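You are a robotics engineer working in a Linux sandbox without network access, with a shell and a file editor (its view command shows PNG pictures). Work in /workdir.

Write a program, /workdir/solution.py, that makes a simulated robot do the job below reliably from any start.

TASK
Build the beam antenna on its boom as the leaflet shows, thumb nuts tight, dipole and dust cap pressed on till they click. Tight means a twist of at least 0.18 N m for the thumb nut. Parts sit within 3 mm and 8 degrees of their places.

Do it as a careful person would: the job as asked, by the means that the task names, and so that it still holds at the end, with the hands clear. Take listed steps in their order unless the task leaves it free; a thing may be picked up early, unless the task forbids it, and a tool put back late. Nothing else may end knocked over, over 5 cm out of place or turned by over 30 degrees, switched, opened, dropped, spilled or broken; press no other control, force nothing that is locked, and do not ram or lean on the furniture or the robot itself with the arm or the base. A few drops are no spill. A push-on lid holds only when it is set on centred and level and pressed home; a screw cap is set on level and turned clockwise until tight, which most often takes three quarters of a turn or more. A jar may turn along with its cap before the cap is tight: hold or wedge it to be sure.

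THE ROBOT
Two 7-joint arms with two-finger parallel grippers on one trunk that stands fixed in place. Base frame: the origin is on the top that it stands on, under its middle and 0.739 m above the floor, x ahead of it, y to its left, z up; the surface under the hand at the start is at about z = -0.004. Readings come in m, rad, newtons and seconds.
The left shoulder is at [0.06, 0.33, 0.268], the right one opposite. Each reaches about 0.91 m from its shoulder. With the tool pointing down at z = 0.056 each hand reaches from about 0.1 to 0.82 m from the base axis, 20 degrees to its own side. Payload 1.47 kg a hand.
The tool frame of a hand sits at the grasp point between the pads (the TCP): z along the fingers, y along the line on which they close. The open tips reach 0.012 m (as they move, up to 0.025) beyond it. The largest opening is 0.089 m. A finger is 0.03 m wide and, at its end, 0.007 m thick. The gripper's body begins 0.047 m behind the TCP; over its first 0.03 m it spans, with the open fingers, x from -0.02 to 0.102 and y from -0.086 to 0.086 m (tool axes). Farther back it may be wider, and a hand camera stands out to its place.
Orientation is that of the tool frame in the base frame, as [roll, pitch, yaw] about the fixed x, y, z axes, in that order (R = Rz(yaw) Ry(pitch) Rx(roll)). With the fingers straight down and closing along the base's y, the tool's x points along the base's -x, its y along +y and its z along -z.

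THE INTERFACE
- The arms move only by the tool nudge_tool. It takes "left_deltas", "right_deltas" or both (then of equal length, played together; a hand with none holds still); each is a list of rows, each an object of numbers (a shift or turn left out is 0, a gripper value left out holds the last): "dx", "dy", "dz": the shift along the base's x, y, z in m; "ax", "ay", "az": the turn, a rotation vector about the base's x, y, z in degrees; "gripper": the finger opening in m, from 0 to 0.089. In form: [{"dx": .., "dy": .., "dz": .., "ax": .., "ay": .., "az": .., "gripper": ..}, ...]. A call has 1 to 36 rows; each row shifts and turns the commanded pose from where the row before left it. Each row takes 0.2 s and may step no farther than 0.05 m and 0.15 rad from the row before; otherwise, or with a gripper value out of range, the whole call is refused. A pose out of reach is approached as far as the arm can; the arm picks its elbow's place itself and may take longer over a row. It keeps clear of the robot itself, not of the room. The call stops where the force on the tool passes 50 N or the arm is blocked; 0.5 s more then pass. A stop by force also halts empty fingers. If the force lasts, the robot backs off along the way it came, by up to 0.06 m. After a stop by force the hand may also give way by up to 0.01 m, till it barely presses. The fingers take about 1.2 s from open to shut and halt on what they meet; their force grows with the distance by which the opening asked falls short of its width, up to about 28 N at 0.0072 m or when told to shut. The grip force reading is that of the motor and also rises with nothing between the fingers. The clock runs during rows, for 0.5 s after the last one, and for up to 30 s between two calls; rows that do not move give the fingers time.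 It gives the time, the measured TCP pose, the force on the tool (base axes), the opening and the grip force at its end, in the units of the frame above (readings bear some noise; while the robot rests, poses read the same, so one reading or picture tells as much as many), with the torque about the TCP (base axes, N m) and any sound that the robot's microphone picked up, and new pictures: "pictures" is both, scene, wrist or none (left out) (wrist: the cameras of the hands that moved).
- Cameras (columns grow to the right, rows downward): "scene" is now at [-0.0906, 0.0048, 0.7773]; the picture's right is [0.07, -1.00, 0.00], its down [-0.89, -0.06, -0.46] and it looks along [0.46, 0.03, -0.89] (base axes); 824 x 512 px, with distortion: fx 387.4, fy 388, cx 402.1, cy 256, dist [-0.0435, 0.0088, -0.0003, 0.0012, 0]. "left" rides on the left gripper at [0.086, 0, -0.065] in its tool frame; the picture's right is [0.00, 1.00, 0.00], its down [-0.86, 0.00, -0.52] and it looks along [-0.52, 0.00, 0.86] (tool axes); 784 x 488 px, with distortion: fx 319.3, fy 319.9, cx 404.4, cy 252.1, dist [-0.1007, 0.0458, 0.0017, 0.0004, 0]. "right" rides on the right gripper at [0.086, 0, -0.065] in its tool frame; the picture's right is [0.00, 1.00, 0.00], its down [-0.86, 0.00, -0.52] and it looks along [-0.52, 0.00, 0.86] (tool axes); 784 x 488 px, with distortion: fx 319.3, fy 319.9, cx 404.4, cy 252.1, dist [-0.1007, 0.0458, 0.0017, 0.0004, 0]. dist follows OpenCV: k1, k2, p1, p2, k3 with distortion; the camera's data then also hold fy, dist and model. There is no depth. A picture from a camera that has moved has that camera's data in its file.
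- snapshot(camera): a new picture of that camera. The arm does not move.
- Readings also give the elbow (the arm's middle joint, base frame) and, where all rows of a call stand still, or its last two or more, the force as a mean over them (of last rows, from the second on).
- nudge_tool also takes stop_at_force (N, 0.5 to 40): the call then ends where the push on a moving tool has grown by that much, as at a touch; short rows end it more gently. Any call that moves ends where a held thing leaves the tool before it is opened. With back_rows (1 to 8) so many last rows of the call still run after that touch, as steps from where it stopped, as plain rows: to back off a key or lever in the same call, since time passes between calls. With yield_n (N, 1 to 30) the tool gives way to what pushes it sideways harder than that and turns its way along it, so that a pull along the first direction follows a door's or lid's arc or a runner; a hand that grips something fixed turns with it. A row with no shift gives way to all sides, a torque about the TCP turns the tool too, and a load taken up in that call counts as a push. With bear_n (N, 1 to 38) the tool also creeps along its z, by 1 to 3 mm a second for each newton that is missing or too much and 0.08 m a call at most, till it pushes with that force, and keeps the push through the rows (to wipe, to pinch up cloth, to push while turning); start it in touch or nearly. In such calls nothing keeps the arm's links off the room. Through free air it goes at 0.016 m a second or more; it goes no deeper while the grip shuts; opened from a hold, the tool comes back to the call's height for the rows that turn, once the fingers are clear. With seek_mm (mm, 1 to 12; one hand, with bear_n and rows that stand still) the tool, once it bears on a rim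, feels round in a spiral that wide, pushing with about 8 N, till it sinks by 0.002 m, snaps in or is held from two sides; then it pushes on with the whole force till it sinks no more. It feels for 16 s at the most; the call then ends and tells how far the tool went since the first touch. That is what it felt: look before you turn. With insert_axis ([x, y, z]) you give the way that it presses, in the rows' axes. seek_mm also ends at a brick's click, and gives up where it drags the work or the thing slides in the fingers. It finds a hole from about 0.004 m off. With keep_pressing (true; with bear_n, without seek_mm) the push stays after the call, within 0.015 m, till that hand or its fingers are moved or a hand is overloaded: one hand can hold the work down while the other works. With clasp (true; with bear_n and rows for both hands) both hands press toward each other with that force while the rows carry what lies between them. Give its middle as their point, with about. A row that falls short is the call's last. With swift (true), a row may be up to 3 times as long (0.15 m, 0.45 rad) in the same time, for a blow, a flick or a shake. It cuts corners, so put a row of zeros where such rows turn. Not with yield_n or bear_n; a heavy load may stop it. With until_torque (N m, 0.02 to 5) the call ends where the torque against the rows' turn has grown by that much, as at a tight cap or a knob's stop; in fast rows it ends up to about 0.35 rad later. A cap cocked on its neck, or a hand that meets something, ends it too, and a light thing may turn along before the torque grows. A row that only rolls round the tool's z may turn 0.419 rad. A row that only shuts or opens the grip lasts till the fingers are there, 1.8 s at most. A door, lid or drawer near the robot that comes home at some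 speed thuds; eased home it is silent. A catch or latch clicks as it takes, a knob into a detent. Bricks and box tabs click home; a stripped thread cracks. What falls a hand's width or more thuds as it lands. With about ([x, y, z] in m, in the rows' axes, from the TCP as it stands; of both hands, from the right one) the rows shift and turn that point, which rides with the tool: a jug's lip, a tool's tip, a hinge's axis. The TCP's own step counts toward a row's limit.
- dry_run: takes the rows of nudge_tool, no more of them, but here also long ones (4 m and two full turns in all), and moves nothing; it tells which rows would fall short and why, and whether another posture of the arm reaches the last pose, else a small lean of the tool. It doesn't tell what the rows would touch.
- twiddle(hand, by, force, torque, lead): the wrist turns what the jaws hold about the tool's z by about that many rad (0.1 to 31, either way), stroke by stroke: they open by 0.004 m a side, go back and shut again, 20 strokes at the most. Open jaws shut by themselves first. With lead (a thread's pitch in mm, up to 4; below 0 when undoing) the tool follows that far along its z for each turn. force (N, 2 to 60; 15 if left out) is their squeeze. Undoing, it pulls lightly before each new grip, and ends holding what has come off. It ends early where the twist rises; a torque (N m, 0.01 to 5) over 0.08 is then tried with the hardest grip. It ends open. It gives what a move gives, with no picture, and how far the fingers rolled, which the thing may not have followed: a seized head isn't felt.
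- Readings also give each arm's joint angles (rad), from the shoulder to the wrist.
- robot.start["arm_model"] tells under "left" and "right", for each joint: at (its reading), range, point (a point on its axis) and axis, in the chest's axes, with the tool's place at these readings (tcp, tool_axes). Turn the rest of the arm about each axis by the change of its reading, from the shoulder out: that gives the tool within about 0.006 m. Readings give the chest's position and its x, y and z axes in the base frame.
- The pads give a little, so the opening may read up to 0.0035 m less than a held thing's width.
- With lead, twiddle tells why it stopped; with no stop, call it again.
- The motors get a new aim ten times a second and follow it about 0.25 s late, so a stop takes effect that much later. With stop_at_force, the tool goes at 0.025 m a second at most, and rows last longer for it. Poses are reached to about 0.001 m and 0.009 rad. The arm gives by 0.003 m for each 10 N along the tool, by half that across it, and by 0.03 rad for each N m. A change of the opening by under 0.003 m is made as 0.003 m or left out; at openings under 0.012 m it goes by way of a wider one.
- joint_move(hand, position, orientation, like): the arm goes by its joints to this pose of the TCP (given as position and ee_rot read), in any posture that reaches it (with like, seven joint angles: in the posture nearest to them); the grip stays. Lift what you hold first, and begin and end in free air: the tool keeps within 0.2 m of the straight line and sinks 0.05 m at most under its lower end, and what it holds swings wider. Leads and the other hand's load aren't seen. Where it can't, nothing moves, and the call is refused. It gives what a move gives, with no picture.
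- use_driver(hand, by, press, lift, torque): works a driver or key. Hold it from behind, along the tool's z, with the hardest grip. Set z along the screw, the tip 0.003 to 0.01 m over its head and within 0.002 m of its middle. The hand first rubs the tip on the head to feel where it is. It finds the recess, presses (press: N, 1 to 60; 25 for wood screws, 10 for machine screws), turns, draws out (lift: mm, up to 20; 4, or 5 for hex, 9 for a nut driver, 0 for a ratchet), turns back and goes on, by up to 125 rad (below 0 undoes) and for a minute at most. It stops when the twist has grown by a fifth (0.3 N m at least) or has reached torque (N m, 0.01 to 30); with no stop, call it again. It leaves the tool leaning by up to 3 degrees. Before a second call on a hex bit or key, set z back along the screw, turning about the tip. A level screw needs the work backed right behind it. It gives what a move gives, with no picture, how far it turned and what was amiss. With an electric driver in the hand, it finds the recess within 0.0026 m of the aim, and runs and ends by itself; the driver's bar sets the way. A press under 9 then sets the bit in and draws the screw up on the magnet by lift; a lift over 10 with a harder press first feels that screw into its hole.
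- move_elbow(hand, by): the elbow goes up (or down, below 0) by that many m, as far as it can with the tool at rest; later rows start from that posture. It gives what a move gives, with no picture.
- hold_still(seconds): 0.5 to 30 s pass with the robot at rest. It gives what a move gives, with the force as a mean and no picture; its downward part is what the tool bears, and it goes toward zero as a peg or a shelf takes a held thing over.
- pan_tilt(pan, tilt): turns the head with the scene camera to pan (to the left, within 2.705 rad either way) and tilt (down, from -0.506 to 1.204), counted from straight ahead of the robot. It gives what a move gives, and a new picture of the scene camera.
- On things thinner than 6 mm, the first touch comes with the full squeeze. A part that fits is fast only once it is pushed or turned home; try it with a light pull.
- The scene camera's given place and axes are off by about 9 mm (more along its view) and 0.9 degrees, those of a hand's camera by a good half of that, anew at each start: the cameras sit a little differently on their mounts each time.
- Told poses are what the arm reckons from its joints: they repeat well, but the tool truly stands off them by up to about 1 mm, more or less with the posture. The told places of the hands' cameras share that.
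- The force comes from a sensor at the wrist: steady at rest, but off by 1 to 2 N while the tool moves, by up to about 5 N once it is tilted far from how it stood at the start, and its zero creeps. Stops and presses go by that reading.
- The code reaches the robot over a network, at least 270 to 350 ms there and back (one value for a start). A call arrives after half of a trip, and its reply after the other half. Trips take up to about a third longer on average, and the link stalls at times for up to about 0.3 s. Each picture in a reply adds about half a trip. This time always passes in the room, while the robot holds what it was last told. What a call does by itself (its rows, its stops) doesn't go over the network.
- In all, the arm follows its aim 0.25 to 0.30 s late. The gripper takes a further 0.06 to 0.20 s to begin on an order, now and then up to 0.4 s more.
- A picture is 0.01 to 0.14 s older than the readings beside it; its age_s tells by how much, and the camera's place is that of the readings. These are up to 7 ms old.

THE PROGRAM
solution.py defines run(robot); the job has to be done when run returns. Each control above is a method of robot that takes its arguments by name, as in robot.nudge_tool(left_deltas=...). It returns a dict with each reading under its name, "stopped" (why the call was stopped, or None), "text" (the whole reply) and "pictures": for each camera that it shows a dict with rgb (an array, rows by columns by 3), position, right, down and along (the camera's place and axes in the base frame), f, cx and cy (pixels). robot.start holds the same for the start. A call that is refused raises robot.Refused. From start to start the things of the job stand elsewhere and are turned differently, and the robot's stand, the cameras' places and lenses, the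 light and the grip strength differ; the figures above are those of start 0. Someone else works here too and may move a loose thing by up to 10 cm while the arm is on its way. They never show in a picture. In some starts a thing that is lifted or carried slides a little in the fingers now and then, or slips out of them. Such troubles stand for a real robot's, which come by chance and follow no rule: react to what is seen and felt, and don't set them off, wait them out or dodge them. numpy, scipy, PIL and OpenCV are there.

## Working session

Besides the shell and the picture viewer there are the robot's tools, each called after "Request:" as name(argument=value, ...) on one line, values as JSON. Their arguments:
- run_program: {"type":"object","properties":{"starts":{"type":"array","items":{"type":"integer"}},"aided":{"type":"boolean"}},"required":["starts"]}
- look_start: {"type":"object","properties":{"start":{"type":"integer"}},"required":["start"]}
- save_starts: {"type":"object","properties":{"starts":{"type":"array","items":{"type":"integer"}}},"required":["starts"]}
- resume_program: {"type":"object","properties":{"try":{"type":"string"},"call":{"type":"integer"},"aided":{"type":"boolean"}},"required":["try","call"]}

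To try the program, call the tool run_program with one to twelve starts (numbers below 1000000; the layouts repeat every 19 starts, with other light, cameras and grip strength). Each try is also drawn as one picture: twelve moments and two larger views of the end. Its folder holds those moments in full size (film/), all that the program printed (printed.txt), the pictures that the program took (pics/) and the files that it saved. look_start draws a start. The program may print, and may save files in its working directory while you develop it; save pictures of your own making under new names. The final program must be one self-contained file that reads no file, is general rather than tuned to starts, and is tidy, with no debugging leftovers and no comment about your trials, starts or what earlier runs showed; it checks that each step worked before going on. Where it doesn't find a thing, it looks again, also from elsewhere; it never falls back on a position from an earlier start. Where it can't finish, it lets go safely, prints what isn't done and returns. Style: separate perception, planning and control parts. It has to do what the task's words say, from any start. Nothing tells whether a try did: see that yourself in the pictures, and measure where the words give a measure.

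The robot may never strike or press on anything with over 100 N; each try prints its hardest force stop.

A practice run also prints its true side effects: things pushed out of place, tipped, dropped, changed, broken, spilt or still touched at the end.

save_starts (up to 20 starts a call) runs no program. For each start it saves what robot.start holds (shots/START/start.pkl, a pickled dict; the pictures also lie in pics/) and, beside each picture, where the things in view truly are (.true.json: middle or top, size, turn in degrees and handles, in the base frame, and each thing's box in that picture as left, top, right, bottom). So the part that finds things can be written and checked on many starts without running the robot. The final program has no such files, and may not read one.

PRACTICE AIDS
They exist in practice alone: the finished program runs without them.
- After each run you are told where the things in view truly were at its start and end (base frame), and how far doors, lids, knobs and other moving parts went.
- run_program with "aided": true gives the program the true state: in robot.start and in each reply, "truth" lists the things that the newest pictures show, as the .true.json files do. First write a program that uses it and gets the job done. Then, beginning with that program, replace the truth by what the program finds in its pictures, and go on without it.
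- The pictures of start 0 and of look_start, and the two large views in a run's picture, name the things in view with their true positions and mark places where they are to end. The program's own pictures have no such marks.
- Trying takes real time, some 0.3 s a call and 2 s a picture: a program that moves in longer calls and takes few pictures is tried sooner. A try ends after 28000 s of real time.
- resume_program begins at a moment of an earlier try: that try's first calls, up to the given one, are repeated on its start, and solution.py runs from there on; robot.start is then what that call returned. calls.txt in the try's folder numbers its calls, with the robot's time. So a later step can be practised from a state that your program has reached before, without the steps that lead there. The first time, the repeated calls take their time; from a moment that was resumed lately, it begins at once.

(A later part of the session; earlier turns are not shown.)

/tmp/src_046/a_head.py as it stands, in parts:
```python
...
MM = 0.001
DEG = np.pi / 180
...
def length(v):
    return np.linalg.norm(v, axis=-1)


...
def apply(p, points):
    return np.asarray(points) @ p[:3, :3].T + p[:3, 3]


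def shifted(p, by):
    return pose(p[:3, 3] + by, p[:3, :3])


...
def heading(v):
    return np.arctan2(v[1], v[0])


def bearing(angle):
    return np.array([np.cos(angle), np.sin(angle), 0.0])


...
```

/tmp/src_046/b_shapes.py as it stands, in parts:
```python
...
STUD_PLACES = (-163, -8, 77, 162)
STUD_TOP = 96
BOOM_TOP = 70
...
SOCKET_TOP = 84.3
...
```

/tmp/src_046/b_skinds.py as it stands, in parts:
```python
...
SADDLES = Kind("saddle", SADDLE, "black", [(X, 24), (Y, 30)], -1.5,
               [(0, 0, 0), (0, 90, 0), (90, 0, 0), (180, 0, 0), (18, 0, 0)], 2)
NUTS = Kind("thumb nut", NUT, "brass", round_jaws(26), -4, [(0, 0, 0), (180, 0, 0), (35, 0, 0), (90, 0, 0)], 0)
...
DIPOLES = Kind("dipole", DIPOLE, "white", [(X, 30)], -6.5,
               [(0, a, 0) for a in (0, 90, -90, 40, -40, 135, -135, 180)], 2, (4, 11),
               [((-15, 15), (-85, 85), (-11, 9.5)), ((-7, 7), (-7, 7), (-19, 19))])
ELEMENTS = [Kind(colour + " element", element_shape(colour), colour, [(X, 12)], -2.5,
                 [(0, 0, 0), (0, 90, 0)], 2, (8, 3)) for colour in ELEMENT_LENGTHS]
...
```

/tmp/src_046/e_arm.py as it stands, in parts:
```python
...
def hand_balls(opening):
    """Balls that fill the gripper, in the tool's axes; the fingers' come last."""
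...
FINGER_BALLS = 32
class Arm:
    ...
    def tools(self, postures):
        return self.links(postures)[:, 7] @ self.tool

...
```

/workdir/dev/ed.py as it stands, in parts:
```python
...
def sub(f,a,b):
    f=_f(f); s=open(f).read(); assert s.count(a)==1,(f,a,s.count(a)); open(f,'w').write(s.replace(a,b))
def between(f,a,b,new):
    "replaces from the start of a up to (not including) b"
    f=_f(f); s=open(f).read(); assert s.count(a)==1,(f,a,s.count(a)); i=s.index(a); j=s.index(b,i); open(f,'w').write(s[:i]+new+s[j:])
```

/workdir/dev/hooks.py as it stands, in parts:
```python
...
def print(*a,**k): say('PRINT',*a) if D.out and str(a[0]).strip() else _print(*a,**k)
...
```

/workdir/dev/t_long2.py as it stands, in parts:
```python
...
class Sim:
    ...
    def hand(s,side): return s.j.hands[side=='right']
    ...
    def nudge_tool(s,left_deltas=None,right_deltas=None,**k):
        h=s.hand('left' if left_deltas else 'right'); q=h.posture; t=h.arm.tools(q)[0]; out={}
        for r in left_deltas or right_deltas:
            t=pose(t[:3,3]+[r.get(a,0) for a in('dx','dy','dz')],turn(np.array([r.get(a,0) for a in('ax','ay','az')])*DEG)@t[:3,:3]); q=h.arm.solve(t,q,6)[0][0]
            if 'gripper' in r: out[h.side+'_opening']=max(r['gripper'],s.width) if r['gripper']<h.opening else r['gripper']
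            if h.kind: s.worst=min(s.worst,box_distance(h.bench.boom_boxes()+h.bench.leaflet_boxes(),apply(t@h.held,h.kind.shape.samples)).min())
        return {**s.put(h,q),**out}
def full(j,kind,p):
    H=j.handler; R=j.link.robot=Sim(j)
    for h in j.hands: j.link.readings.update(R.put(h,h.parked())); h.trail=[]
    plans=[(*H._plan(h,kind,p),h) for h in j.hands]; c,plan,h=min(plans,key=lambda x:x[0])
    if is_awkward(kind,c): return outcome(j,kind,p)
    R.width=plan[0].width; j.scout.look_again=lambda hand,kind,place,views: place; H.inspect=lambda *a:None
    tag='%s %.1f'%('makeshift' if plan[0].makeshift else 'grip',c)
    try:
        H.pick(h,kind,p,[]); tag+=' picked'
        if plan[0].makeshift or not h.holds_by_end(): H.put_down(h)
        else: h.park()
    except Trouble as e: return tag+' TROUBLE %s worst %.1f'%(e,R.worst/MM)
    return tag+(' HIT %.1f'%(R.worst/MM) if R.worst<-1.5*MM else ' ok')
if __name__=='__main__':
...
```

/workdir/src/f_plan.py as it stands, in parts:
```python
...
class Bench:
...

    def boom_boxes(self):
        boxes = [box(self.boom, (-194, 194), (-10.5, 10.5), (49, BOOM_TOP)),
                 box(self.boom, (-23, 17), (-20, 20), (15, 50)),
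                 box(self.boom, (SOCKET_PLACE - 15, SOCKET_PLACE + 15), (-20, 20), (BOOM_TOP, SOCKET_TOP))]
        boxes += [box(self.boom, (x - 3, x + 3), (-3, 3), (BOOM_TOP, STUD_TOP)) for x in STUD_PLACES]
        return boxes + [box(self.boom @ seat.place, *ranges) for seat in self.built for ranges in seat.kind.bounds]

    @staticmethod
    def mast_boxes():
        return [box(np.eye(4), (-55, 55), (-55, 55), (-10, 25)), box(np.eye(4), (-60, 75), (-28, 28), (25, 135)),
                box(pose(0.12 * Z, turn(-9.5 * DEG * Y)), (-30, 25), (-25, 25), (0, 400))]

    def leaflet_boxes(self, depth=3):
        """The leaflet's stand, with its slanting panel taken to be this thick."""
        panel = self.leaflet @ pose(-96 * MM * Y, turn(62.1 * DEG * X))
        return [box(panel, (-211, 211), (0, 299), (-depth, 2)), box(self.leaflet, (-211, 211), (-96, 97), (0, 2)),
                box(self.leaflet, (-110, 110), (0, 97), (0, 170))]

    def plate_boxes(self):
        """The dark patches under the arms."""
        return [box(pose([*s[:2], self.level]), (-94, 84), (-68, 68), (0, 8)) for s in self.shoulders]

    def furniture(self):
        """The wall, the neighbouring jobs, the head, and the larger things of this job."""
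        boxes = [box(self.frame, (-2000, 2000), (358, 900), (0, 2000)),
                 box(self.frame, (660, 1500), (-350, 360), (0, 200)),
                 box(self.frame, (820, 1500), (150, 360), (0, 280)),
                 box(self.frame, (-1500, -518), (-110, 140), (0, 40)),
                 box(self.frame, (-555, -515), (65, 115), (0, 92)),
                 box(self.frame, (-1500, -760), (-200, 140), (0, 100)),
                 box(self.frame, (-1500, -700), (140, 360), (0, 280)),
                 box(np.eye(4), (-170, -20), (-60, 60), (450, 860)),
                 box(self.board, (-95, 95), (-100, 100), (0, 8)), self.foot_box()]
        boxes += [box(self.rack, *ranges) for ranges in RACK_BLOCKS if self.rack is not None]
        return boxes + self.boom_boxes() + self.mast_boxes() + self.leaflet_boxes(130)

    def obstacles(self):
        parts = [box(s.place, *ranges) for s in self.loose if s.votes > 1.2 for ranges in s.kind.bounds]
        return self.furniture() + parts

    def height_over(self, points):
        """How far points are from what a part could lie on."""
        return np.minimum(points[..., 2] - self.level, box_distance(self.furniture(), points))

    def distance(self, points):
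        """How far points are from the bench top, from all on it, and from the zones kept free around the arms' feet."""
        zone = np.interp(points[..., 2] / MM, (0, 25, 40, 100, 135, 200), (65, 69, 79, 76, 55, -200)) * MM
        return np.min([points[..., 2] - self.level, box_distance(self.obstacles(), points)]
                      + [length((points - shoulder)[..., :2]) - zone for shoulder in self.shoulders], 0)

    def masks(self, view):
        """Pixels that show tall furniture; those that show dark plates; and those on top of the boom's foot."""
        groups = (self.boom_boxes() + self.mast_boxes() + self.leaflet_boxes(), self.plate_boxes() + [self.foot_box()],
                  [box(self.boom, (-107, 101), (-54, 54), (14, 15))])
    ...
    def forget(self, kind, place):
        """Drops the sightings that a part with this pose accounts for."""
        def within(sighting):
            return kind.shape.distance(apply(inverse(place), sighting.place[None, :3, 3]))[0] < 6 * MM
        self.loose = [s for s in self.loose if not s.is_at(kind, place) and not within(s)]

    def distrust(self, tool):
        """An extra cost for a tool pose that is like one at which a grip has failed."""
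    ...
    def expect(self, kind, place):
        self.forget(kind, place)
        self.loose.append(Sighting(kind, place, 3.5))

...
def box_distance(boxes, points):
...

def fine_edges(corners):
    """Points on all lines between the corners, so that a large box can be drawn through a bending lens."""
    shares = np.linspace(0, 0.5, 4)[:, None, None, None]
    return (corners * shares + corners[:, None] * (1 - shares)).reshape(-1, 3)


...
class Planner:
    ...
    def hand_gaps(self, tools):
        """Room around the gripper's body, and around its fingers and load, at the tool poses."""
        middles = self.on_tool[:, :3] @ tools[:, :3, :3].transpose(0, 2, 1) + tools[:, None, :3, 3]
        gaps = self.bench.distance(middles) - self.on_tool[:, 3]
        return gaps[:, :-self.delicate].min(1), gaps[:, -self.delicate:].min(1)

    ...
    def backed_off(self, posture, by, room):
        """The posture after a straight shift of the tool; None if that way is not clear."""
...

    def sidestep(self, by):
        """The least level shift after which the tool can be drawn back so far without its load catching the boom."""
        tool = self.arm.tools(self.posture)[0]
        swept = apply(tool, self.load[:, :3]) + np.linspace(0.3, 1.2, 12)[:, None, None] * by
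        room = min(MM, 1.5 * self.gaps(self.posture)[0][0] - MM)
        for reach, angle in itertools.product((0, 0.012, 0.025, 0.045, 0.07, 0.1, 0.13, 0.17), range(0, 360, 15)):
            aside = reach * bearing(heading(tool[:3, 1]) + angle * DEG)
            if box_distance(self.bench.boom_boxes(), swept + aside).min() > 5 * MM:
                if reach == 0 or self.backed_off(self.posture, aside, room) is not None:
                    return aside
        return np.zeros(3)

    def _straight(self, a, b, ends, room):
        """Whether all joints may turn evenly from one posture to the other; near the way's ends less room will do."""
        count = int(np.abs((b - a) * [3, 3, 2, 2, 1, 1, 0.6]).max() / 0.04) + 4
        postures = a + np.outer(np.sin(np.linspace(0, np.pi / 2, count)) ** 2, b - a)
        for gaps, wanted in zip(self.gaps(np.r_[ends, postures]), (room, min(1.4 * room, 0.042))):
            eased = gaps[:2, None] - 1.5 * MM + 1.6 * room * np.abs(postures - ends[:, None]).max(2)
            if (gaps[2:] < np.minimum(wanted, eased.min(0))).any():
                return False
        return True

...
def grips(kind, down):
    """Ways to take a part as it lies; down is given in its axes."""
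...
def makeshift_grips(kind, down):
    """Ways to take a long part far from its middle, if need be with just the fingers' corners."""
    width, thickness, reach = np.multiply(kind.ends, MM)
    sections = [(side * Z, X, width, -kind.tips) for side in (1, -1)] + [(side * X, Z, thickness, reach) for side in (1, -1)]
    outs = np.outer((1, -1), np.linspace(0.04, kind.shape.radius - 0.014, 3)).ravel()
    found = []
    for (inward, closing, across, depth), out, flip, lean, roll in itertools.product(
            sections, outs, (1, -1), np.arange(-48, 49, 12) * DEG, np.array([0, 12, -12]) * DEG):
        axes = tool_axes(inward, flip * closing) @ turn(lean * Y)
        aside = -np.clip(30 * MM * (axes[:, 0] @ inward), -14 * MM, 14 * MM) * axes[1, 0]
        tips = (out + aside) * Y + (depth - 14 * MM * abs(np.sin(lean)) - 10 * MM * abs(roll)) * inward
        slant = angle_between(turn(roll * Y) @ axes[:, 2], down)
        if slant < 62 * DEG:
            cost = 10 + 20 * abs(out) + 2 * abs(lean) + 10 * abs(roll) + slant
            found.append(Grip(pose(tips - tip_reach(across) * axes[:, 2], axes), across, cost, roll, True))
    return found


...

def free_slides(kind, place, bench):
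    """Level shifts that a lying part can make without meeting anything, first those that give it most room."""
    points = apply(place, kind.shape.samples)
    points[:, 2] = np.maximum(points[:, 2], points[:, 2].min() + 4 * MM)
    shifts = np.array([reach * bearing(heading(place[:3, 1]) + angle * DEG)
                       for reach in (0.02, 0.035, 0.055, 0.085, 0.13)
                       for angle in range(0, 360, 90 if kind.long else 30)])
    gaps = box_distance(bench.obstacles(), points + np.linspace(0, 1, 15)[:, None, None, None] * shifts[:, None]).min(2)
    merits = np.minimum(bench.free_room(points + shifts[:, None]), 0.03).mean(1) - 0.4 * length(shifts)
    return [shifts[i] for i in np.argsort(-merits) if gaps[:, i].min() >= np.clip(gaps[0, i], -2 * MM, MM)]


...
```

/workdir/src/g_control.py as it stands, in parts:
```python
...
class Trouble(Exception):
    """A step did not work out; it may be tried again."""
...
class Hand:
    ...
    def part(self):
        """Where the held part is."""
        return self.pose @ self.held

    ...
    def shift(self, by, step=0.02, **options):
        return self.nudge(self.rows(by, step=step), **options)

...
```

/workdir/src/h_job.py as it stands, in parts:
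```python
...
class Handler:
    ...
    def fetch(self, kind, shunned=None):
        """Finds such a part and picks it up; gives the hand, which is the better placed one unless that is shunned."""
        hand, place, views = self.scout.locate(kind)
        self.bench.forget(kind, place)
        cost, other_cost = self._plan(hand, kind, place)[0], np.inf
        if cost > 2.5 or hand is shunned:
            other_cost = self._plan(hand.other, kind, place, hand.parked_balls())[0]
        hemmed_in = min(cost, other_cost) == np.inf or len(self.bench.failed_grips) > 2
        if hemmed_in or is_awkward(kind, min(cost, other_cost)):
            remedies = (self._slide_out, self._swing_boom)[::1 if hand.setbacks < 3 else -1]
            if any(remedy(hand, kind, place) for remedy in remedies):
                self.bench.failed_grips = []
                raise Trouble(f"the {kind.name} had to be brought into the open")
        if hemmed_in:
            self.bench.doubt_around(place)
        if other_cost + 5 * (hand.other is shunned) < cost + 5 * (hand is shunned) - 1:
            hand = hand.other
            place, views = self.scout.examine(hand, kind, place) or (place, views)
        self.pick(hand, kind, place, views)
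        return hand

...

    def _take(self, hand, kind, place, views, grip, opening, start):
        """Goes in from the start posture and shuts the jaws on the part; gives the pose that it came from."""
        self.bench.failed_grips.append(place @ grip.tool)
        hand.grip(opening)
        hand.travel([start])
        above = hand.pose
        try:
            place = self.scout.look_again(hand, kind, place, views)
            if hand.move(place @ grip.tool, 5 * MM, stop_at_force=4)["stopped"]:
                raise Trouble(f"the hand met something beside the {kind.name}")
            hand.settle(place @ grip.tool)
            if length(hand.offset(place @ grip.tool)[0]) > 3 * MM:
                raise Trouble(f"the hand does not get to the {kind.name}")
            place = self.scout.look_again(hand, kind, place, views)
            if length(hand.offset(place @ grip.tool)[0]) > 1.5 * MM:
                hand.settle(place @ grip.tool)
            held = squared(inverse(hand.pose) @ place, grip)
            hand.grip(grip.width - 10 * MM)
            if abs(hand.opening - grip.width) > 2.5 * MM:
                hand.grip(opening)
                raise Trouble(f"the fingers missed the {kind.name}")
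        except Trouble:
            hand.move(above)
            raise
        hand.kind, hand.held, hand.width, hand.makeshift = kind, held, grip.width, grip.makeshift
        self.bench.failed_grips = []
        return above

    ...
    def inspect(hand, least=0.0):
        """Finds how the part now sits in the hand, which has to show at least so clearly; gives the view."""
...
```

```bash
cd /workdir && cat dev/t_long.py; grep -E "HIT|TROUBLE|no way|NO" /tmp/long_after.txt; echo; awk '{for(i=1;i<=NF;i++) if($i=="makeshift"||$i=="grip") print $i,$(NF-1)}' /tmp/long_after.txt | sort | uniq -c | sort -rn | head; cat dev/hooks.py | head -80
```

```text
from replay import *
lib.say=lambda *a:None
def settle(b,kind,base,under):
    """lowest pose over pitch"""
    boxes=b.obstacles(); best=None
    for pitch in range(-44,45,2):
        p=pose(base[0],turn(base[1]*Z)@turn(pitch*DEG*X)@base[2]); pts=apply(p,kind.shape.samples)
        z0=b.level-apply(p,kind.shape.corners)[:,2].min()
        zs=z0+np.arange(0,0.13 if not under else 0.03,MM)
        ok=box_distance(boxes,pts+zs[:,None,None]*Z).min(1)>-0.3*MM
        if under: k=np.argmax(ok) if ok.any() else None
        else: k=(np.flatnonzero(~ok).max()+1 if (~ok).any() else 0); k=None if k>=len(zs) else k
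        if k is not None and (best is None or zs[k]<best[0]): best=zs[k],shifted(p,zs[k]*Z),pitch
    return best
def cases(seed,count):
    rng=np.random.default_rng(seed); names=[os.path.basename(d) for d in sorted(glob.glob('/workdir/runs/031_*')+glob.glob('/workdir/runs/045_*'))]
    while count:
        n=rng.choice(names); sts=sorted(int(f.split('state')[-1][:-4]) for f in glob.glob(rundir(n)+'/state*.pkl'))
        k=rng.choice([4,5,6,7,12]); kind=SEATS[k].kind; j=at(n,sts[k]); b=j.scout.bench; b.failed_grips=[]
        b.rack=state(n,sts[k+1])[1]['rack']
        S=[s for s in b.loose if s.kind is kind]
        if not S: continue
        src=max(S,key=lambda s:s.votes).place; b.loose=[s for s in b.loose if s.kind is not kind]
        for h in j.hands: j.link.readings[h.side+'_joint angles']=h.parked(); h.setbacks=0
        for _ in range(4):
            a=rng.uniform(0.1,1); xy=(1-a)*src[:3,3]+a*(b.boom@SEATS[k].place)[:3,3]+rng.normal(size=3)*0.03; xy[2]=0
            rest=kind.rests[rng.choice([0,0,1])] if kind in ELEMENTS else kind.rests[rng.choice([1,2,3,4,5,6])]
            s=settle(b,kind,(xy,heading(b.boom[:3,0])+rng.normal()*0.5,rest),rng.random()<0.3)
            if s is None or abs(s[2])>36 or box_distance(b.leaflet_boxes(130)[:1],s[1][None,:3,3])[0]<0.012: continue
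            count-=1; yield n,j,kind,s[1],k,s[2]
            if not count: return
def outcome(j,kind,p):
    H=j.handler; c=min(H._plan(h,kind,p,h.other.parked_balls())[0] for h in j.hands)
    if not is_awkward(kind,c): return 'grip %.1f'%c
    H._shove=lambda hand,tool,start,shift,on_top: shift
    loose=list(j.scout.bench.loose)
    r=H._slide_out(j.hands[0],kind,p); j.scout.bench.loose=loose
    return 'slide' if r else 'NONE %.0f'%c
if __name__=='__main__':
    C=[]
    for n,j,kind,p,k,pitch in cases(int(sys.argv[1]),int(sys.argv[2])):
        t=time.time(); r=outcome(j,kind,p); b=j.scout.bench
        print(n,k,(apply(inverse(b.boom),p[:3,3])/MM).round(),'pitch',pitch,'up %.1f'%p[2,2],r,'%.0fs'%(time.time()-t),flush=True)
0 0 045_start220 7 [ 42. -15.  19.] yaw 30 pitch 0 up 1.0 NONE inf 8s
0 10 031_start92 6 [-78.  20.  21.] yaw 18 pitch 0 up 0.0 grip 8.4 picked HIT -10.1 2s
0 21 031_start84 6 [-46.  32.  19.] yaw -55 pitch 0 up 1.0 makeshift 13.7 picked TROUBLE the right arm has no clear way worst 7.0 5s
0 22 031_start84 6 [-70. -17.  89.] yaw -13 pitch -28 up 0.0 grip 6.7 picked HIT -4.7 18s
0 33 031_start93 7 [-48. -82.  29.] yaw 22 pitch 20 up 0.9 grip 4.1 picked HIT -2.7 3s
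0 38 031_start90 12 [-114.  -18.   97.] yaw 34 pitch -24 up 0.7 grip 2.4 picked HIT -6.0 5s
0 49 031_start92 12 [-93.  22.  31.] yaw -28 pitch -6 up 0.8 makeshift 14.0 picked HIT -9.6 23s
0 57 045_start213 6 [-132.   19.    4.] yaw 12 pitch 0 up 1.0 NONE inf 1s
0 77 045_start217 7 [-271.   -2.    4.] yaw -1 pitch 0 up 1.0 NONE inf 20s
0 79 045_start215 12 [-154.   39.   78.] yaw -49 pitch -6 up 0.8 grip 10.4 picked HIT -3.9 2s
0 86 045_start217 4 [-196.   15.   68.] yaw 10 pitch 6 up 1.0 makeshift 11.0 picked HIT -4.8 1s
0 90 045_start219 12 [-182.  -97.   18.] yaw 16 pitch 6 up -0.7 grip 10.8 picked TROUBLE the right arm has no clear way worst -8.2 8s
0 107 031_start93 12 [-79.   2.  85.] yaw -35 pitch 0 up 0.0 grip 6.4 picked HIT -4.9 2s
1 4 045_start222 5 [-134.   50.    6.] yaw 1 pitch 0 up 0.0 NONE inf 8s
1 5 045_start222 5 [-85.  51.  19.] yaw 21 pitch 0 up 1.0 grip 0.9 picked HIT -9.2 2s
1 16 045_start217 6 [-99.  37.  19.] yaw 12 pitch 0 up 1.0 makeshift 13.7 picked HIT -8.3 2s
1 19 045_start219 7 [-153.  -77.    4.] yaw -1 pitch 0 up 1.0 makeshift 12.0 picked TROUBLE the left arm has no clear way worst 7.0 5s
1 24 045_start217 7 [-98.  13.  19.] yaw -7 pitch 0 up 1.0 makeshift 14.5 picked HIT -9.3 3s
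1 28 045_start215 5 [-121.  -24.   18.] yaw -21 pitch 10 up 1.0 makeshift 15.2 picked HIT -8.8 6s
1 49 045_start536 6 [-73.  52.  28.] yaw 11 pitch 4 up 0.0 makeshift 11.2 picked HIT -8.2 2s
1 69 045_start220 5 [-160.    8.    8.] yaw -41 pitch 2 up 0.0 makeshift 14.0 picked TROUBLE the right arm has no clear way worst 1.4 10s
1 71 045_start220 5 [-53.  58.  19.] yaw -1 pitch -4 up 1.0 grip 0.7 picked HIT -10.3 2s
1 87 045_start216 12 [-130.   19.   22.] yaw -50 pitch 8 up 0.0 grip 7.7 picked HIT -10.4 2s
1 97 045_start220 4 [-186.   27.    6.] yaw 29 pitch 0 up 0.0 grip 6.3 picked HIT -8.1 2s
1 102 045_start218 12 [-103.  -28.   68.] yaw 45 pitch 22 up 0.7 grip 10.1 picked HIT -7.0 2s
1 103 045_start218 12 [-111.   17.   28.] yaw -11 pitch 10 up 0.0 grip 7.4 TROUBLE the right arm has no clear way worst 347.5 23s
1 107 045_start536 6 [-80. -37.  19.] yaw -25 pitch 0 up 1.0 makeshift 13.1 TROUBLE the right arm has no clear way worst 422.7 28s
1 108 045_start221 12 [-161.  -39.   94.] yaw -40 pitch -16 up 0.7 grip 4.2 picked HIT -2.1 3s

    144 grip ok
     44 makeshift ok
      2 makeshift 7.0
      1 makeshift 422.7
      1 makeshift 1.4
      1 makeshift -9.6
      1 makeshift -9.3
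      1 makeshift -8.8
      1 makeshift -8.3
      1 makeshift -8.2
KINDS=[SADDLES,NUTS,CAPS,DIPOLES]+ELEMENTS
def wrapm(owner,name):
    def deco(g):
        f=getattr(owner,name) if owner else globals()[name]
        h=lambda *a,**k: g(f,*a,**k)
        if owner: setattr(owner,name,staticmethod(h) if isinstance(owner.__dict__[name],staticmethod) else h)
        else: globals()[name]=h
    return deco
_print=print
def print(*a,**k): say('PRINT',*a) if D.out and str(a[0]).strip() else _print(*a,**k)
@wrapm(Job,'__init__')
def _(f,self,robot): f(self,robot); D.job=self
@wrapm(None,'calibrate')
def _(f,views,*a): r=f(views,*a); say('calibrate',_fmt(r)); return r
for o,n in ((Handler,'put_down'),(Handler,'pass_on'),(Fitter,'press_home'),(Scout,'find_boom_again'),(Scout,'near_seat'),(Handler,'_swing_boom')): trace(o,n,True)
@wrapm(Handler,'_plan_shove')
def _(f,hand,kind,place,shift,on_top):
    r=f(hand,kind,place,shift,on_top)
    if r: say('## shove',hand.side,on_top,(shift/MM).round(),r[0][:3,2].round(2))
    return r
@wrapm(None,'identify')
def _(f,views,kind,spot,bench):
    p,m=f(views,kind,spot,bench); record('identify',kind,[getattr(v,'n',0) for v in views],spot,p); say('identify',kind.name,show(p),'%.2f'%m,true_near(kind,p)); return p,m
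@wrapm(Hand,'view')
def _(f,self,*a): v=f(self,*a); v.n=D.n; return v
@wrapm(Scout,'examine')
def _(f,self,hand,kind,spot):
    r=f(self,hand,kind,spot)
    if not r: say('EMPTY',kind.name,show(spot))
    return r
@wrapm(Scout,'on_seat')
def _(f,self,hand,seat):
    r=f(self,hand,seat); say('on_seat',None if r is None else round(r/MM,1),true_near(seat.kind,shifted(hand.boom@seat.place,(r or 0)*Z))); return r
@wrapm(Handler,'_take')
def _(f,self,hand,kind,place,views,grip,opening,start):
    say('take',hand.side,_fmt(grip),'slant %.0f'%(angle_between((place@grip.tool)[:3,2],-Z)/DEG),'spare %.0f'%((opening-grip.width)/MM)); return f(self,hand,kind,place,views,grip,opening,start)
def record(*a):
    if D.log: _P(open('rec.pkl','ab')).dump((D.n,)+a)
@wrapm(Handler,'inspect')
def _(f,hand,*a):
    b=hand.held; v=f(hand,*a); record('inspect',hand.kind,b,hand.held)
    d=np.r_[(hand.held[:3,3]-b[:3,3])/MM,turn_vector(hand.held[:3,:3]@b[:3,:3].T)/DEG][[0,2,4]]
    say('inspect'+' SLID'*bool(abs(d).max()>1),d.round(1),'sup %.2f'%support([v],hand.kind.shape,hand.part),'open %.1f'%(hand.opening/MM),true_near(hand.kind,hand.part)); return v
@wrapm(Scout,'boom_in')
def _(f,self,hand,view,seat):
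    r=f(self,hand,view,seat); D.seen=r
    if r is None: say('BOOM not seen')
    return r
@wrapm(Fitter,'_find_hole')
def _(f,self,hand,seat,*a):
    r=f(self,hand,seat,*a); S=hand.boom@seat.place
    say('hole: part',(apply(inverse(S),hand.part[:3,3])/MM).round(1),'seen',(apply(inverse(S),(D.seen@seat.place)[:3,3])/MM).round(1),'cam',(S[:3,:3].T@hand.pose[:3,0]).round(1),'F',r.round(1)); return r
@wrapm(HoleSearch,'missed')
def _(f,self,aim,at,push): say('   miss',aim/MM,(at/MM).round(1),push.round(1)); f(self,aim,at,push)
class _P(pickle.Pickler):
    def persistent_id(s,o):
        if isinstance(o,Kind): return ('K',KINDS.index(o))
        if isinstance(o,Seat): return ('S',SEATS.index(o))
        if isinstance(o,Sighting): return ('G',(KINDS.index(o.kind),o.place.tolist(),float(o.votes)))
        if isinstance(o,(Hand,Link,Bench,Arm,View,Scout,Handler,Fitter)): return ('X',0)
class _U(pickle.Unpickler):
    def persistent_load(s,p): return KINDS[p[1]] if p[0]=='K' else SEATS[p[1]] if p[0]=='S' else Sighting(KINDS[p[1][0]],np.array(p[1][1]),p[1][2]) if p[0]=='G' else Ellipsis
def _objs(j): return [j.scout,j.scout.bench,*j.hands]
def dump(job):
    if D.log: _P(open('state%d.pkl'%D.n,'wb')).dump([dict(o.__dict__) for o in _objs(job)])
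@wrapm(Job,'build')
def _(f,self,seat): say('## build',seat.name); dump(self); return f(self,seat)
def revive(robot,run,call):
    d='/workdir/runs/'+run; S=_U(open(f'{d}/state{call}.pkl','rb')).load(); D.n=call
    class F: start=dict(pickle.load(open('/workdir/shots/0/start.pkl','rb'))); Refused=robot.Refused
    j=Job(F); j.link.robot=robot; j.link.readings.update(robot.start)
    j.scout.bench=Bench(S[1]['boom'],S[1]['shoulders'])
    for o,st in zip(_objs(j),S): o.__dict__.update({k:v for k,v in st.items() if v is not Ellipsis and k!='hands'})
    for h in j.hands: h.bench=j.scout.bench; h.arm=Arm(robot.start['arm_model'][h.side],np.array(j.link.readings['chest position']))
    j.handler=Handler(j.scout); j.fitter=Fitter(j.scout,j.handler)
    if type(robot).__name__!='Replay': j.link.call('hold_still',seconds=0.5)
    return j
```

```bash
cd /workdir && sed -n 276,292p src/f_plan.py; cat dev/ed.py; cd dev && python -c "
from replay import *
for k in (SADDLES,NUTS,DIPOLES,ELEMENTS[0],ELEMENTS[3]): print(k.name,len(k.shape.samples),k.shape.radius)
print(len(hand_balls(0.03)),FINGER_BALLS,BOOM_TOP,STUD_TOP,SOCKET_TOP,STUD_PLACES)
print(len(makeshift_grips(ELEMENTS[0],-Z)),len(grips(ELEMENTS[0],-Z)))
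"; sed -n 1,30p replay.py
```

```text
        for azimuth, lean, distance in itertools.product(range(0, 360, 30), (25, 10, -5), (0.36, 0.3, 0.44)):
            axes = downward(azimuth * DEG, lean * DEG)
            tools.append(pose(target - axes @ apply(camera, distance * unit([0, -0.12, 1])), axes))
            costs.append((25 - lean) / 30 + 5 * abs(distance - 0.36))
        return [posture for _, _, posture in self.ranked(tools, costs, 0.03)]

    def backed_off(self, posture, by, room):
        """The posture after a straight shift of the tool; None if that way is not clear."""
        tool = self.arm.tools(posture)[0]
        goals = np.array([shifted(tool, share * by) for share in np.linspace(0, 1, max(8, int(length(by) / 0.007)))])
        postures, good = self.arm.solve(goals, [posture] * len(goals))
        to_bench, to_robot = self.gaps(postures)
        smooth = np.abs(np.diff(postures, axis=0)).max() < 0.15
        clear = to_bench.min() > 0.7 * room and to_robot.min() > 3 * MM and to_robot[-1] > 0.02
        return postures[-1] if good.all() and smooth and clear else None

    def retreat(self):
def _f(f): return '/workdir/'+(f if '/' in f else 'src/'+f+'.py')
def sub(f,a,b):
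    f=_f(f); s=open(f).read(); assert s.count(a)==1,(f,a,s.count(a)); open(f,'w').write(s.replace(a,b))
def between(f,a,b,new):
    "replaces from the start of a up to (not including) b"
    f=_f(f); s=open(f).read(); assert s.count(a)==1,(f,a,s.count(a)); i=s.index(a); j=s.index(b,i); open(f,'w').write(s[:i]+new+s[j:])
saddle 43 0.021068578499746964
thumb nut 41 0.014375673897247393
dipole 41 0.08444347225191513
red element 41 0.09306396993466376
blue element 42 0.07313619145129176
66 32 70 96 84.3 (-163, -8, 77, 162)
324 72
# from replay import *; R=play('012_start3', stop=call_no, exp=None)  -> runs current src against logged replies
from lib import *
import lib
exec(open('/workdir/dev/debug.py').read().replace('exec(HOOKS)',open('/workdir/dev/hooks.py').read()),lib.__dict__)
from lib import *
def rundir(n): return sorted(glob.glob(f'/workdir/runs/{n}'+('' if '_start' in n else '*')))[0]
def load(n):
    f=open(rundir(n)+'/log.pkl','rb'); L=[]
    while True:
        try: L.append(pickle.load(f))
        except EOFError: return L
def withrgb(n,L,i):
    ids=sorted({int(os.path.basename(f).split('_')[0]) for f in glob.glob(rundir(n)+'/pics/*.png')}); k=sum(1 for l in L[:i] if not isinstance(l[2],str) and l[2]['pictures'])
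    r=dict(L[i][2]); r['pictures']={c:dict(p,rgb=cv2.imread(f'{rundir(n)}/pics/{ids[k]:03d}_{c}.png')[...,::-1]) for c,p in r['pictures'].items()}; return r
class Halt(BaseException): pass
class Replay:
    class Refused(Exception): pass
    def __init__(s,n,stop): s.n=n; s.L=load(n); s.i=0; s.stop=stop; s.start=withrgb(n,s.L,0)
    def __getattr__(s,name):
        def f(**a):
            s.i+=1
            if s.i>=len(s.L) or s.i>s.stop: raise Halt('end')
            if s.L[s.i][0]!=name: raise Halt(f'diverged at {s.i}: {name} vs {s.L[s.i][0]}')
            if isinstance(s.L[s.i][2],str): raise s.Refused(s.L[s.i][2])
            return withrgb(s.n,s.L,s.i)
        return f
def play(n,stop=10**9,exp=None,quiet=0):
    if exp: exec(open(f'/workdir/dev/{exp}.py').read(),lib.__dict__)
    R=Replay(n,stop); D.n=0; frames={}
    say0=lib.say; lib.say=lambda *a: say0(*a) if D.n>=quiet else None
```

```bash
cd /workdir/dev && cp -r ../src /tmp/src_mk && python - <<'E'
from ed import *
between('f_plan','    def sidestep(self, by):','    def _straight(','''    def way_out(self, posture, points, exits):
        """Straight shifts that bring the tool, and the part that it has taken, into the open; or None."""
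        tool, room = self.arm.tools(posture)[0], MM
        gaps = np.minimum(*self.hand_gaps(np.array([shifted(tool, lift + aside) for lift, aside in exits])))
        for lift, aside in itertools.compress(exits, gaps > 0):
            there = self.backed_off(posture, lift + aside, room) if aside.any() else posture
            for last in (-0.05 * tool[:3, 2], 0.05 * Z) if there is not None else ():
                if (passes(points + lift + aside, [last, 0.08 * Z], self.bench.boom_boxes(), 4 * MM)
                        and self.backed_off(there, last, room) is not None):
                    return lift, aside, last
        return None

''')
sub('f_plan','''def fine_edges(corners):''','''def passes(points, legs, boxes, room):
    """Whether points that are shifted by one leg after the other keep this room to the boxes, or the room they had."""
    stops = np.cumsum([np.zeros(3), *legs], 0)
    gaps = box_distance(boxes, points + np.linspace(stops[:-1], stops[1:], 12).reshape(-1, 1, 3))
    return (gaps >= np.minimum(gaps[0] - MM, room)).all()


def fine_edges(corners):''')
sub('f_plan','''def free_slides(''','''def exits(points, along, bench):
    """Lifts with level shifts for a lying part: none; and, near the boom, the least that uncover it, all around."""
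    found = [(4 * MM * Z, np.zeros(3))]
    if passes(points, [0.12 * Z], bench.boom_boxes(), 0.03):
        return found
    for angle in range(0, 360, 15):
        for reach, lift in itertools.product((0.012, 0.025, 0.045, 0.07, 0.1, 0.13, 0.17), (4 * MM * Z, 0.02 * Z)):
            aside = reach * bearing(heading(along) + angle * DEG)
            if (passes(points + lift + aside, [0.12 * Z], bench.boom_boxes(), 5 * MM)
                    and passes(points, [lift, aside], bench.obstacles(), MM)):
                found.append((lift, aside))
                break
    return sorted(found, key=lambda f: length(f[1]))


def free_slides(''')
sub('f_plan','''    sections = [(side * Z, X, width, -kind.tips) for side in (1, -1)] + [(side * X, Z, thickness, reach) for side in (1, -1)]
''','''    sections = [(inward, X, width, -kind.tips) for inward in (Z, -Z)]
    sections += [(inward, Z, thickness, reach) for inward in (X, -X)]
''')
between('h_job','    @staticmethod\n    def _plan(hand','    def _take(','''    @staticmethod
    def _plan(hand, kind, place, other_balls=None):
        """The cost of the best grip; and that grip, its opening, the posture to start from and the way out, or None."""
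        down, found = -place[2, :3], []
        options = grips(kind, down) + (makeshift_grips(kind, down) if kind.long else [])
        for (spare, extra), width in itertools.product(((16, 0), (10, 1)), {grip.width for grip in options}):
            some = [grip for grip in options if grip.width == width]
            planner = hand.planner(width + spare * MM, other_balls)
            costs = [grip.cost + extra + hand.bench.distrust(place @ grip.tool) for grip in some]
            ranked = planner.ranked([place @ grip.tool for grip in some], costs, 1.2 * MM)
            found += [(cost, some[i], width + spare * MM, posture, planner)
                      for cost, i, posture in ranked[:20] + ranked[20::5]]
        points = apply(place, kind.shape.samples)
        ways = exits(points, place[:3, 1], hand.bench) if found else []
        for cost, grip, opening, posture, planner in sorted(found, key=lambda f: f[0]):
            start = planner.backed_off(posture, -0.05 * (place @ grip.tool)[:3, 2], 1.2 * MM)
            way_out = start is not None and planner.way_out(posture, points, ways)
            if way_out:
                return cost, (grip, opening, start, way_out)
        return np.inf, None

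    def pick(self, hand, kind, place, views):
        self.bench.forget(kind, place)
        try:
            _, plan = self._plan(hand, kind, place)
            if plan is None:
                raise Trouble(f"no grip on the {kind.name} is in reach")
            self._take(hand, kind, place, views, *plan[:3])
        except Trouble:
            self.bench.expect(kind, place)
            raise
        lift, aside, last = plan[3]
        hand.shift(lift, 5 * MM)
        if aside.any():
            hand.shift(aside, 5 * MM, stop_at_force=6)
        hand.shift(last, 5 * MM, stop_at_force=8)
        self.inspect(hand)

''')
sub('h_job','''shuts the jaws on the part; gives the pose that it came from."""''','''shuts the jaws on the part."""''')
sub('h_job','''        self.bench.failed_grips = []
        return above
''','''        self.bench.failed_grips = []
''')
E
cat lib.py | head -20; export OMP_NUM_THREADS=1; (timeout 560 python t_long2.py 0 110 > /tmp/l0.txt 2>&1 &  timeout 560 python t_long2.py 1 110 > /tmp/l1.txt 2>&1; wait); wc -l /tmp/l0.txt /tmp/l1.txt; grep -vh " ok " /tmp/l0.txt /tmp/l1.txt
```

```text
import os
os.environ['OMP_NUM_THREADS']=os.environ['OPENBLAS_NUM_THREADS']='1'
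import pickle,sys,glob,json,time
for f in sorted(glob.glob('/workdir/src/*.py')): exec(compile(open(f).read(),f,'exec'))
np.set_printoptions(precision=2, suppress=True, linewidth=170)
def truth(s):
    th={}
    for c in ('scene','left','right'):
        for x in json.load(open(f'/workdir/shots/{s}/pics/000_{c}.true.json'))['things']: th[(x['name'],tuple(x['centre']))]=x
    return list(th.values())
def start(s): return pickle.load(open(f'/workdir/shots/{s}/start.pkl','rb'))
def show(p): return '[%s | %s]'%(' '.join('%.1f'%v for v in p[:3,3]*1000),' '.join('%.1f'%v for v in Rotation.from_matrix(p[:3,:3]).as_euler('xyz',degrees=True)))
def draw(v,S,place,sc=3,half=70,c=None,gamma=1,more=()):
    c=v.project(place[:3,3]) if c is None else np.array(c)
    hx,hy=(half,half) if np.isscalar(half) else half
    M=np.array([[sc,0,sc*(hx-c[0])],[0,sc,sc*(hy-c[1])]],float)
    src=(255*(v.rgb/255)**gamma).astype(np.uint8); src[...,2][v.blocked>0]=np.minimum(255,src[...,2][v.blocked>0].astype(int)+50)
    im=cv2.warpAffine(src,M,(int(2*hx*sc),int(2*hy*sc)),flags=cv2.INTER_CUBIC)
    for S,place in [(S,place),*more]:
        if S is None: continue
  110 /tmp/l0.txt
  107 /tmp/l1.txt
  217 total
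0 0 045_start220 7 [ 42. -15.  19.] yaw 30 pitch 0 up 1.0 NONE inf 10s
0 11 031_start92 6 [ 3. 45. 91.] yaw 25 pitch 12 up 0.0 grip 6.5 picked HIT -2.2 2s
0 33 031_start93 7 [-48. -82.  29.] yaw 22 pitch 20 up 0.9 grip 4.1 picked HIT -2.7 4s
0 56 045_start213 6 [-36.  27.  19.] yaw -2 pitch 0 up 1.0 slide 19s
0 57 045_start213 6 [-132.   19.    4.] yaw 12 pitch 0 up 1.0 NONE inf 1s
0 77 045_start217 7 [-271.   -2.    4.] yaw -1 pitch 0 up 1.0 NONE inf 22s
0 79 045_start215 12 [-154.   39.   78.] yaw -49 pitch -6 up 0.8 grip 10.4 picked HIT -3.9 5s
0 86 045_start217 4 [-196.   15.   68.] yaw 10 pitch 6 up 1.0 makeshift 11.0 picked HIT -4.8 1s
0 90 045_start219 12 [-182.  -97.   18.] yaw 16 pitch 6 up -0.7 grip 10.8 picked HIT -8.2 3s
0 91 031_start92 7 [-202.   67.    4.] yaw -42 pitch 0 up 1.0 slide 8s
0 100 031_start107 6 [-150.    6.    4.] yaw -18 pitch 0 up 1.0 slide 10s
0 107 031_start93 12 [-79.   2.  85.] yaw -35 pitch 0 up 0.0 grip 6.4 picked HIT -4.9 3s
1 4 045_start222 5 [-134.   50.    6.] yaw 1 pitch 0 up 0.0 NONE inf 10s
1 5 045_start222 5 [-85.  51.  19.] yaw 21 pitch 0 up 1.0 slide 44s
1 12 045_start216 7 [-290.   74.   24.] yaw -19 pitch 0 up 1.0 slide 10s
1 16 045_start217 6 [-99.  37.  19.] yaw 12 pitch 0 up 1.0 slide 35s
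1 24 045_start217 7 [-98.  13.  19.] yaw -7 pitch 0 up 1.0 slide 25s
1 28 045_start215 5 [-121.  -24.   18.] yaw -21 pitch 10 up 1.0 slide 14s
1 49 045_start536 6 [-73.  52.  28.] yaw 11 pitch 4 up 0.0 slide 22s
1 69 045_start220 5 [-160.    8.    8.] yaw -41 pitch 2 up 0.0 NONE inf 12s
1 71 045_start220 5 [-53.  58.  19.] yaw -1 pitch -4 up 1.0 makeshift 11.4 picked HIT -2.3 10s
1 88 045_start216 12 [-114.    0.   87.] yaw 16 pitch -8 up -0.7 grip 7.5 picked HIT -5.8 5s
1 103 045_start218 12 [-111.   17.   28.] yaw -11 pitch 10 up 0.0 NONE inf 18s
```

```bash
cd /workdir/dev && python - <<'E'
from ed import *
sub('dev/t_long2.py',"""            if h.kind: s.worst=min(s.worst,box_distance(h.bench.boom_boxes()+h.bench.leaflet_boxes(),apply(t@h.held,h.kind.shape.samples)).min())""","""            if h.kind:
                g=box_distance(h.bench.boom_boxes()+h.bench.leaflet_boxes(),apply(t@h.held,h.kind.shape.samples)).min(); s.worst=min(s.worst,g); s.log.append(round(g/MM))""")
sub('dev/t_long2.py',"""' HIT %.1f'%(R.worst/MM) if""","""' HIT %.1f first %.1f %s'%(R.worst/MM,box_distance(h.bench.boom_boxes(),apply(p,kind.shape.samples)).min()/MM,R.log[:25]) if""")
E
(python t_long2.py 0 110 11 33 79 86 90 107 & python t_long2.py 1 110 71 88 107 108 109; wait)
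```

```text
0 11 031_start92 6 [ 3. 45. 91.] yaw 25 pitch 12 up 0.0 grip 6.5 picked ok 2s
0 33 031_start93 7 [-48. -82.  29.] yaw 22 pitch 20 up 0.9 grip 4.1 picked ok 2s
1 71 045_start220 5 [-53.  58.  19.] yaw -1 pitch -4 up 1.0 makeshift 11.4 picked ok 8s
0 79 045_start215 12 [-154.   39.   78.] yaw -49 pitch -6 up 0.8 grip 10.4 picked ok 4s
0 86 045_start217 4 [-196.   15.   68.] yaw 10 pitch 6 up 1.0 makeshift 11.0 picked ok 1s
0 90 045_start219 12 [-182.  -97.   18.] yaw 16 pitch 6 up -0.7 grip 10.8 picked ok 3s
1 88 045_start216 12 [-114.    0.   87.] yaw 16 pitch -8 up -0.7 grip 7.5 picked ok 3s
1 107 045_start536 6 [-80. -37.  19.] yaw -25 pitch 0 up 1.0 makeshift 13.1 picked ok 2s
0 107 031_start93 12 [-79.   2.  85.] yaw -35 pitch 0 up 0.0 grip 6.4 picked ok 2s
1 108 045_start221 12 [-161.  -39.   94.] yaw -40 pitch -16 up 0.7 grip 4.4 picked ok 2s
1 109 045_start221 12 [-287.   -6.   29.] yaw -21 pitch -16 up -0.7 grip 7.5 picked ok 2s
```

```bash
cd /workdir/dev && python - <<'E'
from ed import *
sub('dev/t_long2.py',"h.trail=[]","h.trail=[]; h.kind=h.held=None\n    j.scout.bench.loose=[s for s in j.scout.bench.loose if s.kind is not kind]; j.scout.bench.failed_grips=[]")
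E
(python t_long2.py 0 110 0 57 77 & python t_long2.py 1 110 4 69 103; wait); cat ../src/f_seats.py; cat t_drops2.py; cat t_drops.py
```

```text
1 4 045_start222 5 [-134.   50.    6.] yaw 1 pitch 0 up 0.0 NONE inf 10s
0 0 045_start220 7 [ 42. -15.  19.] yaw 30 pitch 0 up 1.0 NONE inf 14s
0 57 045_start213 6 [-132.   19.    4.] yaw 12 pitch 0 up 1.0 NONE inf 1s
1 69 045_start220 5 [-160.    8.    8.] yaw -41 pitch 2 up 0.0 NONE inf 12s
0 77 045_start217 7 [-271.   -2.    4.] yaw -1 pitch 0 up 1.0 NONE inf 26s
1 103 045_start218 12 [-111.   17.   28.] yaw -11 pitch 10 up 0.0 NONE inf 19s


class Seat:
    """Where a part belongs, in the boom's axes.

    Measured up from there, entry is where the part first meets its mate, rest is where it may be let go,
    and deepest is how far the hand follows it down.
    """

    def __init__(self, kind, along, height, entry, rest, deepest):
        self.kind, self.place = kind, pose(np.array([along, 0, height]) * MM)
        self.entry, self.rest, self.deepest = entry * MM, rest * MM, deepest * MM
        self.name = f"{kind.name} {along + 194} mm from the red end"


SEATS = ([Seat(SADDLES, x, 73.7, 26, 6, 3.8) for x in STUD_PLACES]
         + [Seat(kind, x, 84, 16, 5.5, 5.4) for kind, x in zip(ELEMENTS, STUD_PLACES)]
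         + [Seat(NUTS, x, 95, 8, 6, 3.5) for x in STUD_PLACES]
         + [Seat(DIPOLES, SOCKET_PLACE, 95, 9, 2, -4), Seat(CAPS, SOCKET_PLACE, 111.9, 9.6, 1, -4)])


class HoleSearch:
    """Keeps the odds of where a hole lies, as level offsets of the tool from its first aim."""

    def __init__(self, sight):
        self.spots = np.mgrid[-22:23, -22:23].reshape(2, -1).T * 0.2 * MM
        self.aims = np.mgrid[-4:5, -4:5].reshape(2, -1).T * MM
        along = self.spots @ unit(sight[:2])
        self.odds = (1 + (length(self.spots) ** 2 - 0.6 * along ** 2) / (1.2 * MM) ** 2) ** -2.5

    def missed(self, aim, at, push):
        """The part stood up at this offset; on a bevel, the push points toward the hole."""
        toward = self.spots - at
        far = length(toward)
        slant = np.clip(length(push[:2]) / max(push[2], 1) - 0.35, 0, 0.4) / 0.4
        self.odds *= np.where(far < 0.7 * MM, 0.03, np.where(far < 1.1 * MM, 0.5, 1))
        self.odds *= np.where(length(self.spots - aim) < 0.6 * MM, 0.5, 1)
        self.odds *= 1 + 12 * slant * (far < 1.8 * MM) * (unit(toward) @ unit(push[:2]) > 0.5)

    def next_aim(self):
        return self.aims[((length(self.aims[:, None] - self.spots) < 0.8 * MM) @ self.odds).argmax()]
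from t_re import *
for d in sorted(glob.glob('/workdir/runs/02*')+glob.glob('/workdir/runs/03[0-3]*')):
    n=os.path.basename(d)
    if not os.path.exists(d+'/rec.pkl') or not glob.glob(d+'/state*'): continue
    try: B=state(n)[1]['boom']; R=recs(n)
    except Exception as e: continue
    last=None
    for r in R:
        if r[1]=='identify':
            p=apply(inverse(B),r[5][:3,3])/MM
            if abs(p[0])<215 and abs(p[1])<110 and (last is None or length(p-last)>15): print(n,r[0],r[2].name,p.round()); last=p
from replay import *
import re
for f in sorted(glob.glob('/workdir/runs/0*/trace.txt')):
    n=f.split('/')[-2]
    if int(n[:3])<int(sys.argv[1]): continue
    lines=open(f).read().split('\n'); L=None
    for k,l in enumerate(lines):
        if re.search('PRINT.*(left the tool|slipped out)',l):
            L=L or load(n); c=int(l.split()[0])
            tk=[x for x in lines[:k] if ' take ' in x][-1]; side=tk.split()[3]; c0=int(tk.split()[0])
            name=' '.join([x for x in lines[:k] if '## build' in x or 'identify' in x][-1].replace('## ','').split()[3:5])
            g=[i for i in range(c0+2,c) if L[i][0]=='nudge_tool' and 'gripper' in (L[i][1].get(side+'_deltas') or [{}])[0]][0]
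            w=L[g][2][side+'_opening']
            d=next((i for i in range(g,c+1) if not isinstance(L[i][2],str) and L[i][2].get(side+'_opening',1)<w-.003),c-1)
            B=state(n,c)[1]['boom']; r=L[d][2]
            nxt=[x for x in lines[k:] if 'identify' in x and float(x.split(']')[1].split()[0])>.48][:1]
            pos=nxt and (apply(inverse(B),np.array(nxt[0].split('[')[1].split('|')[0].split(),float)*MM)/MM).round()
            print(n,c,name,tk.split('grip')[1][:14],L[d][0],'%.0fs'%(r['time_s']-L[g][2]['time_s']),(apply(inverse(B),r[side+'_position'])/MM).round(),'->',pos,nxt and nxt[0].split('tilt')[-1])
```

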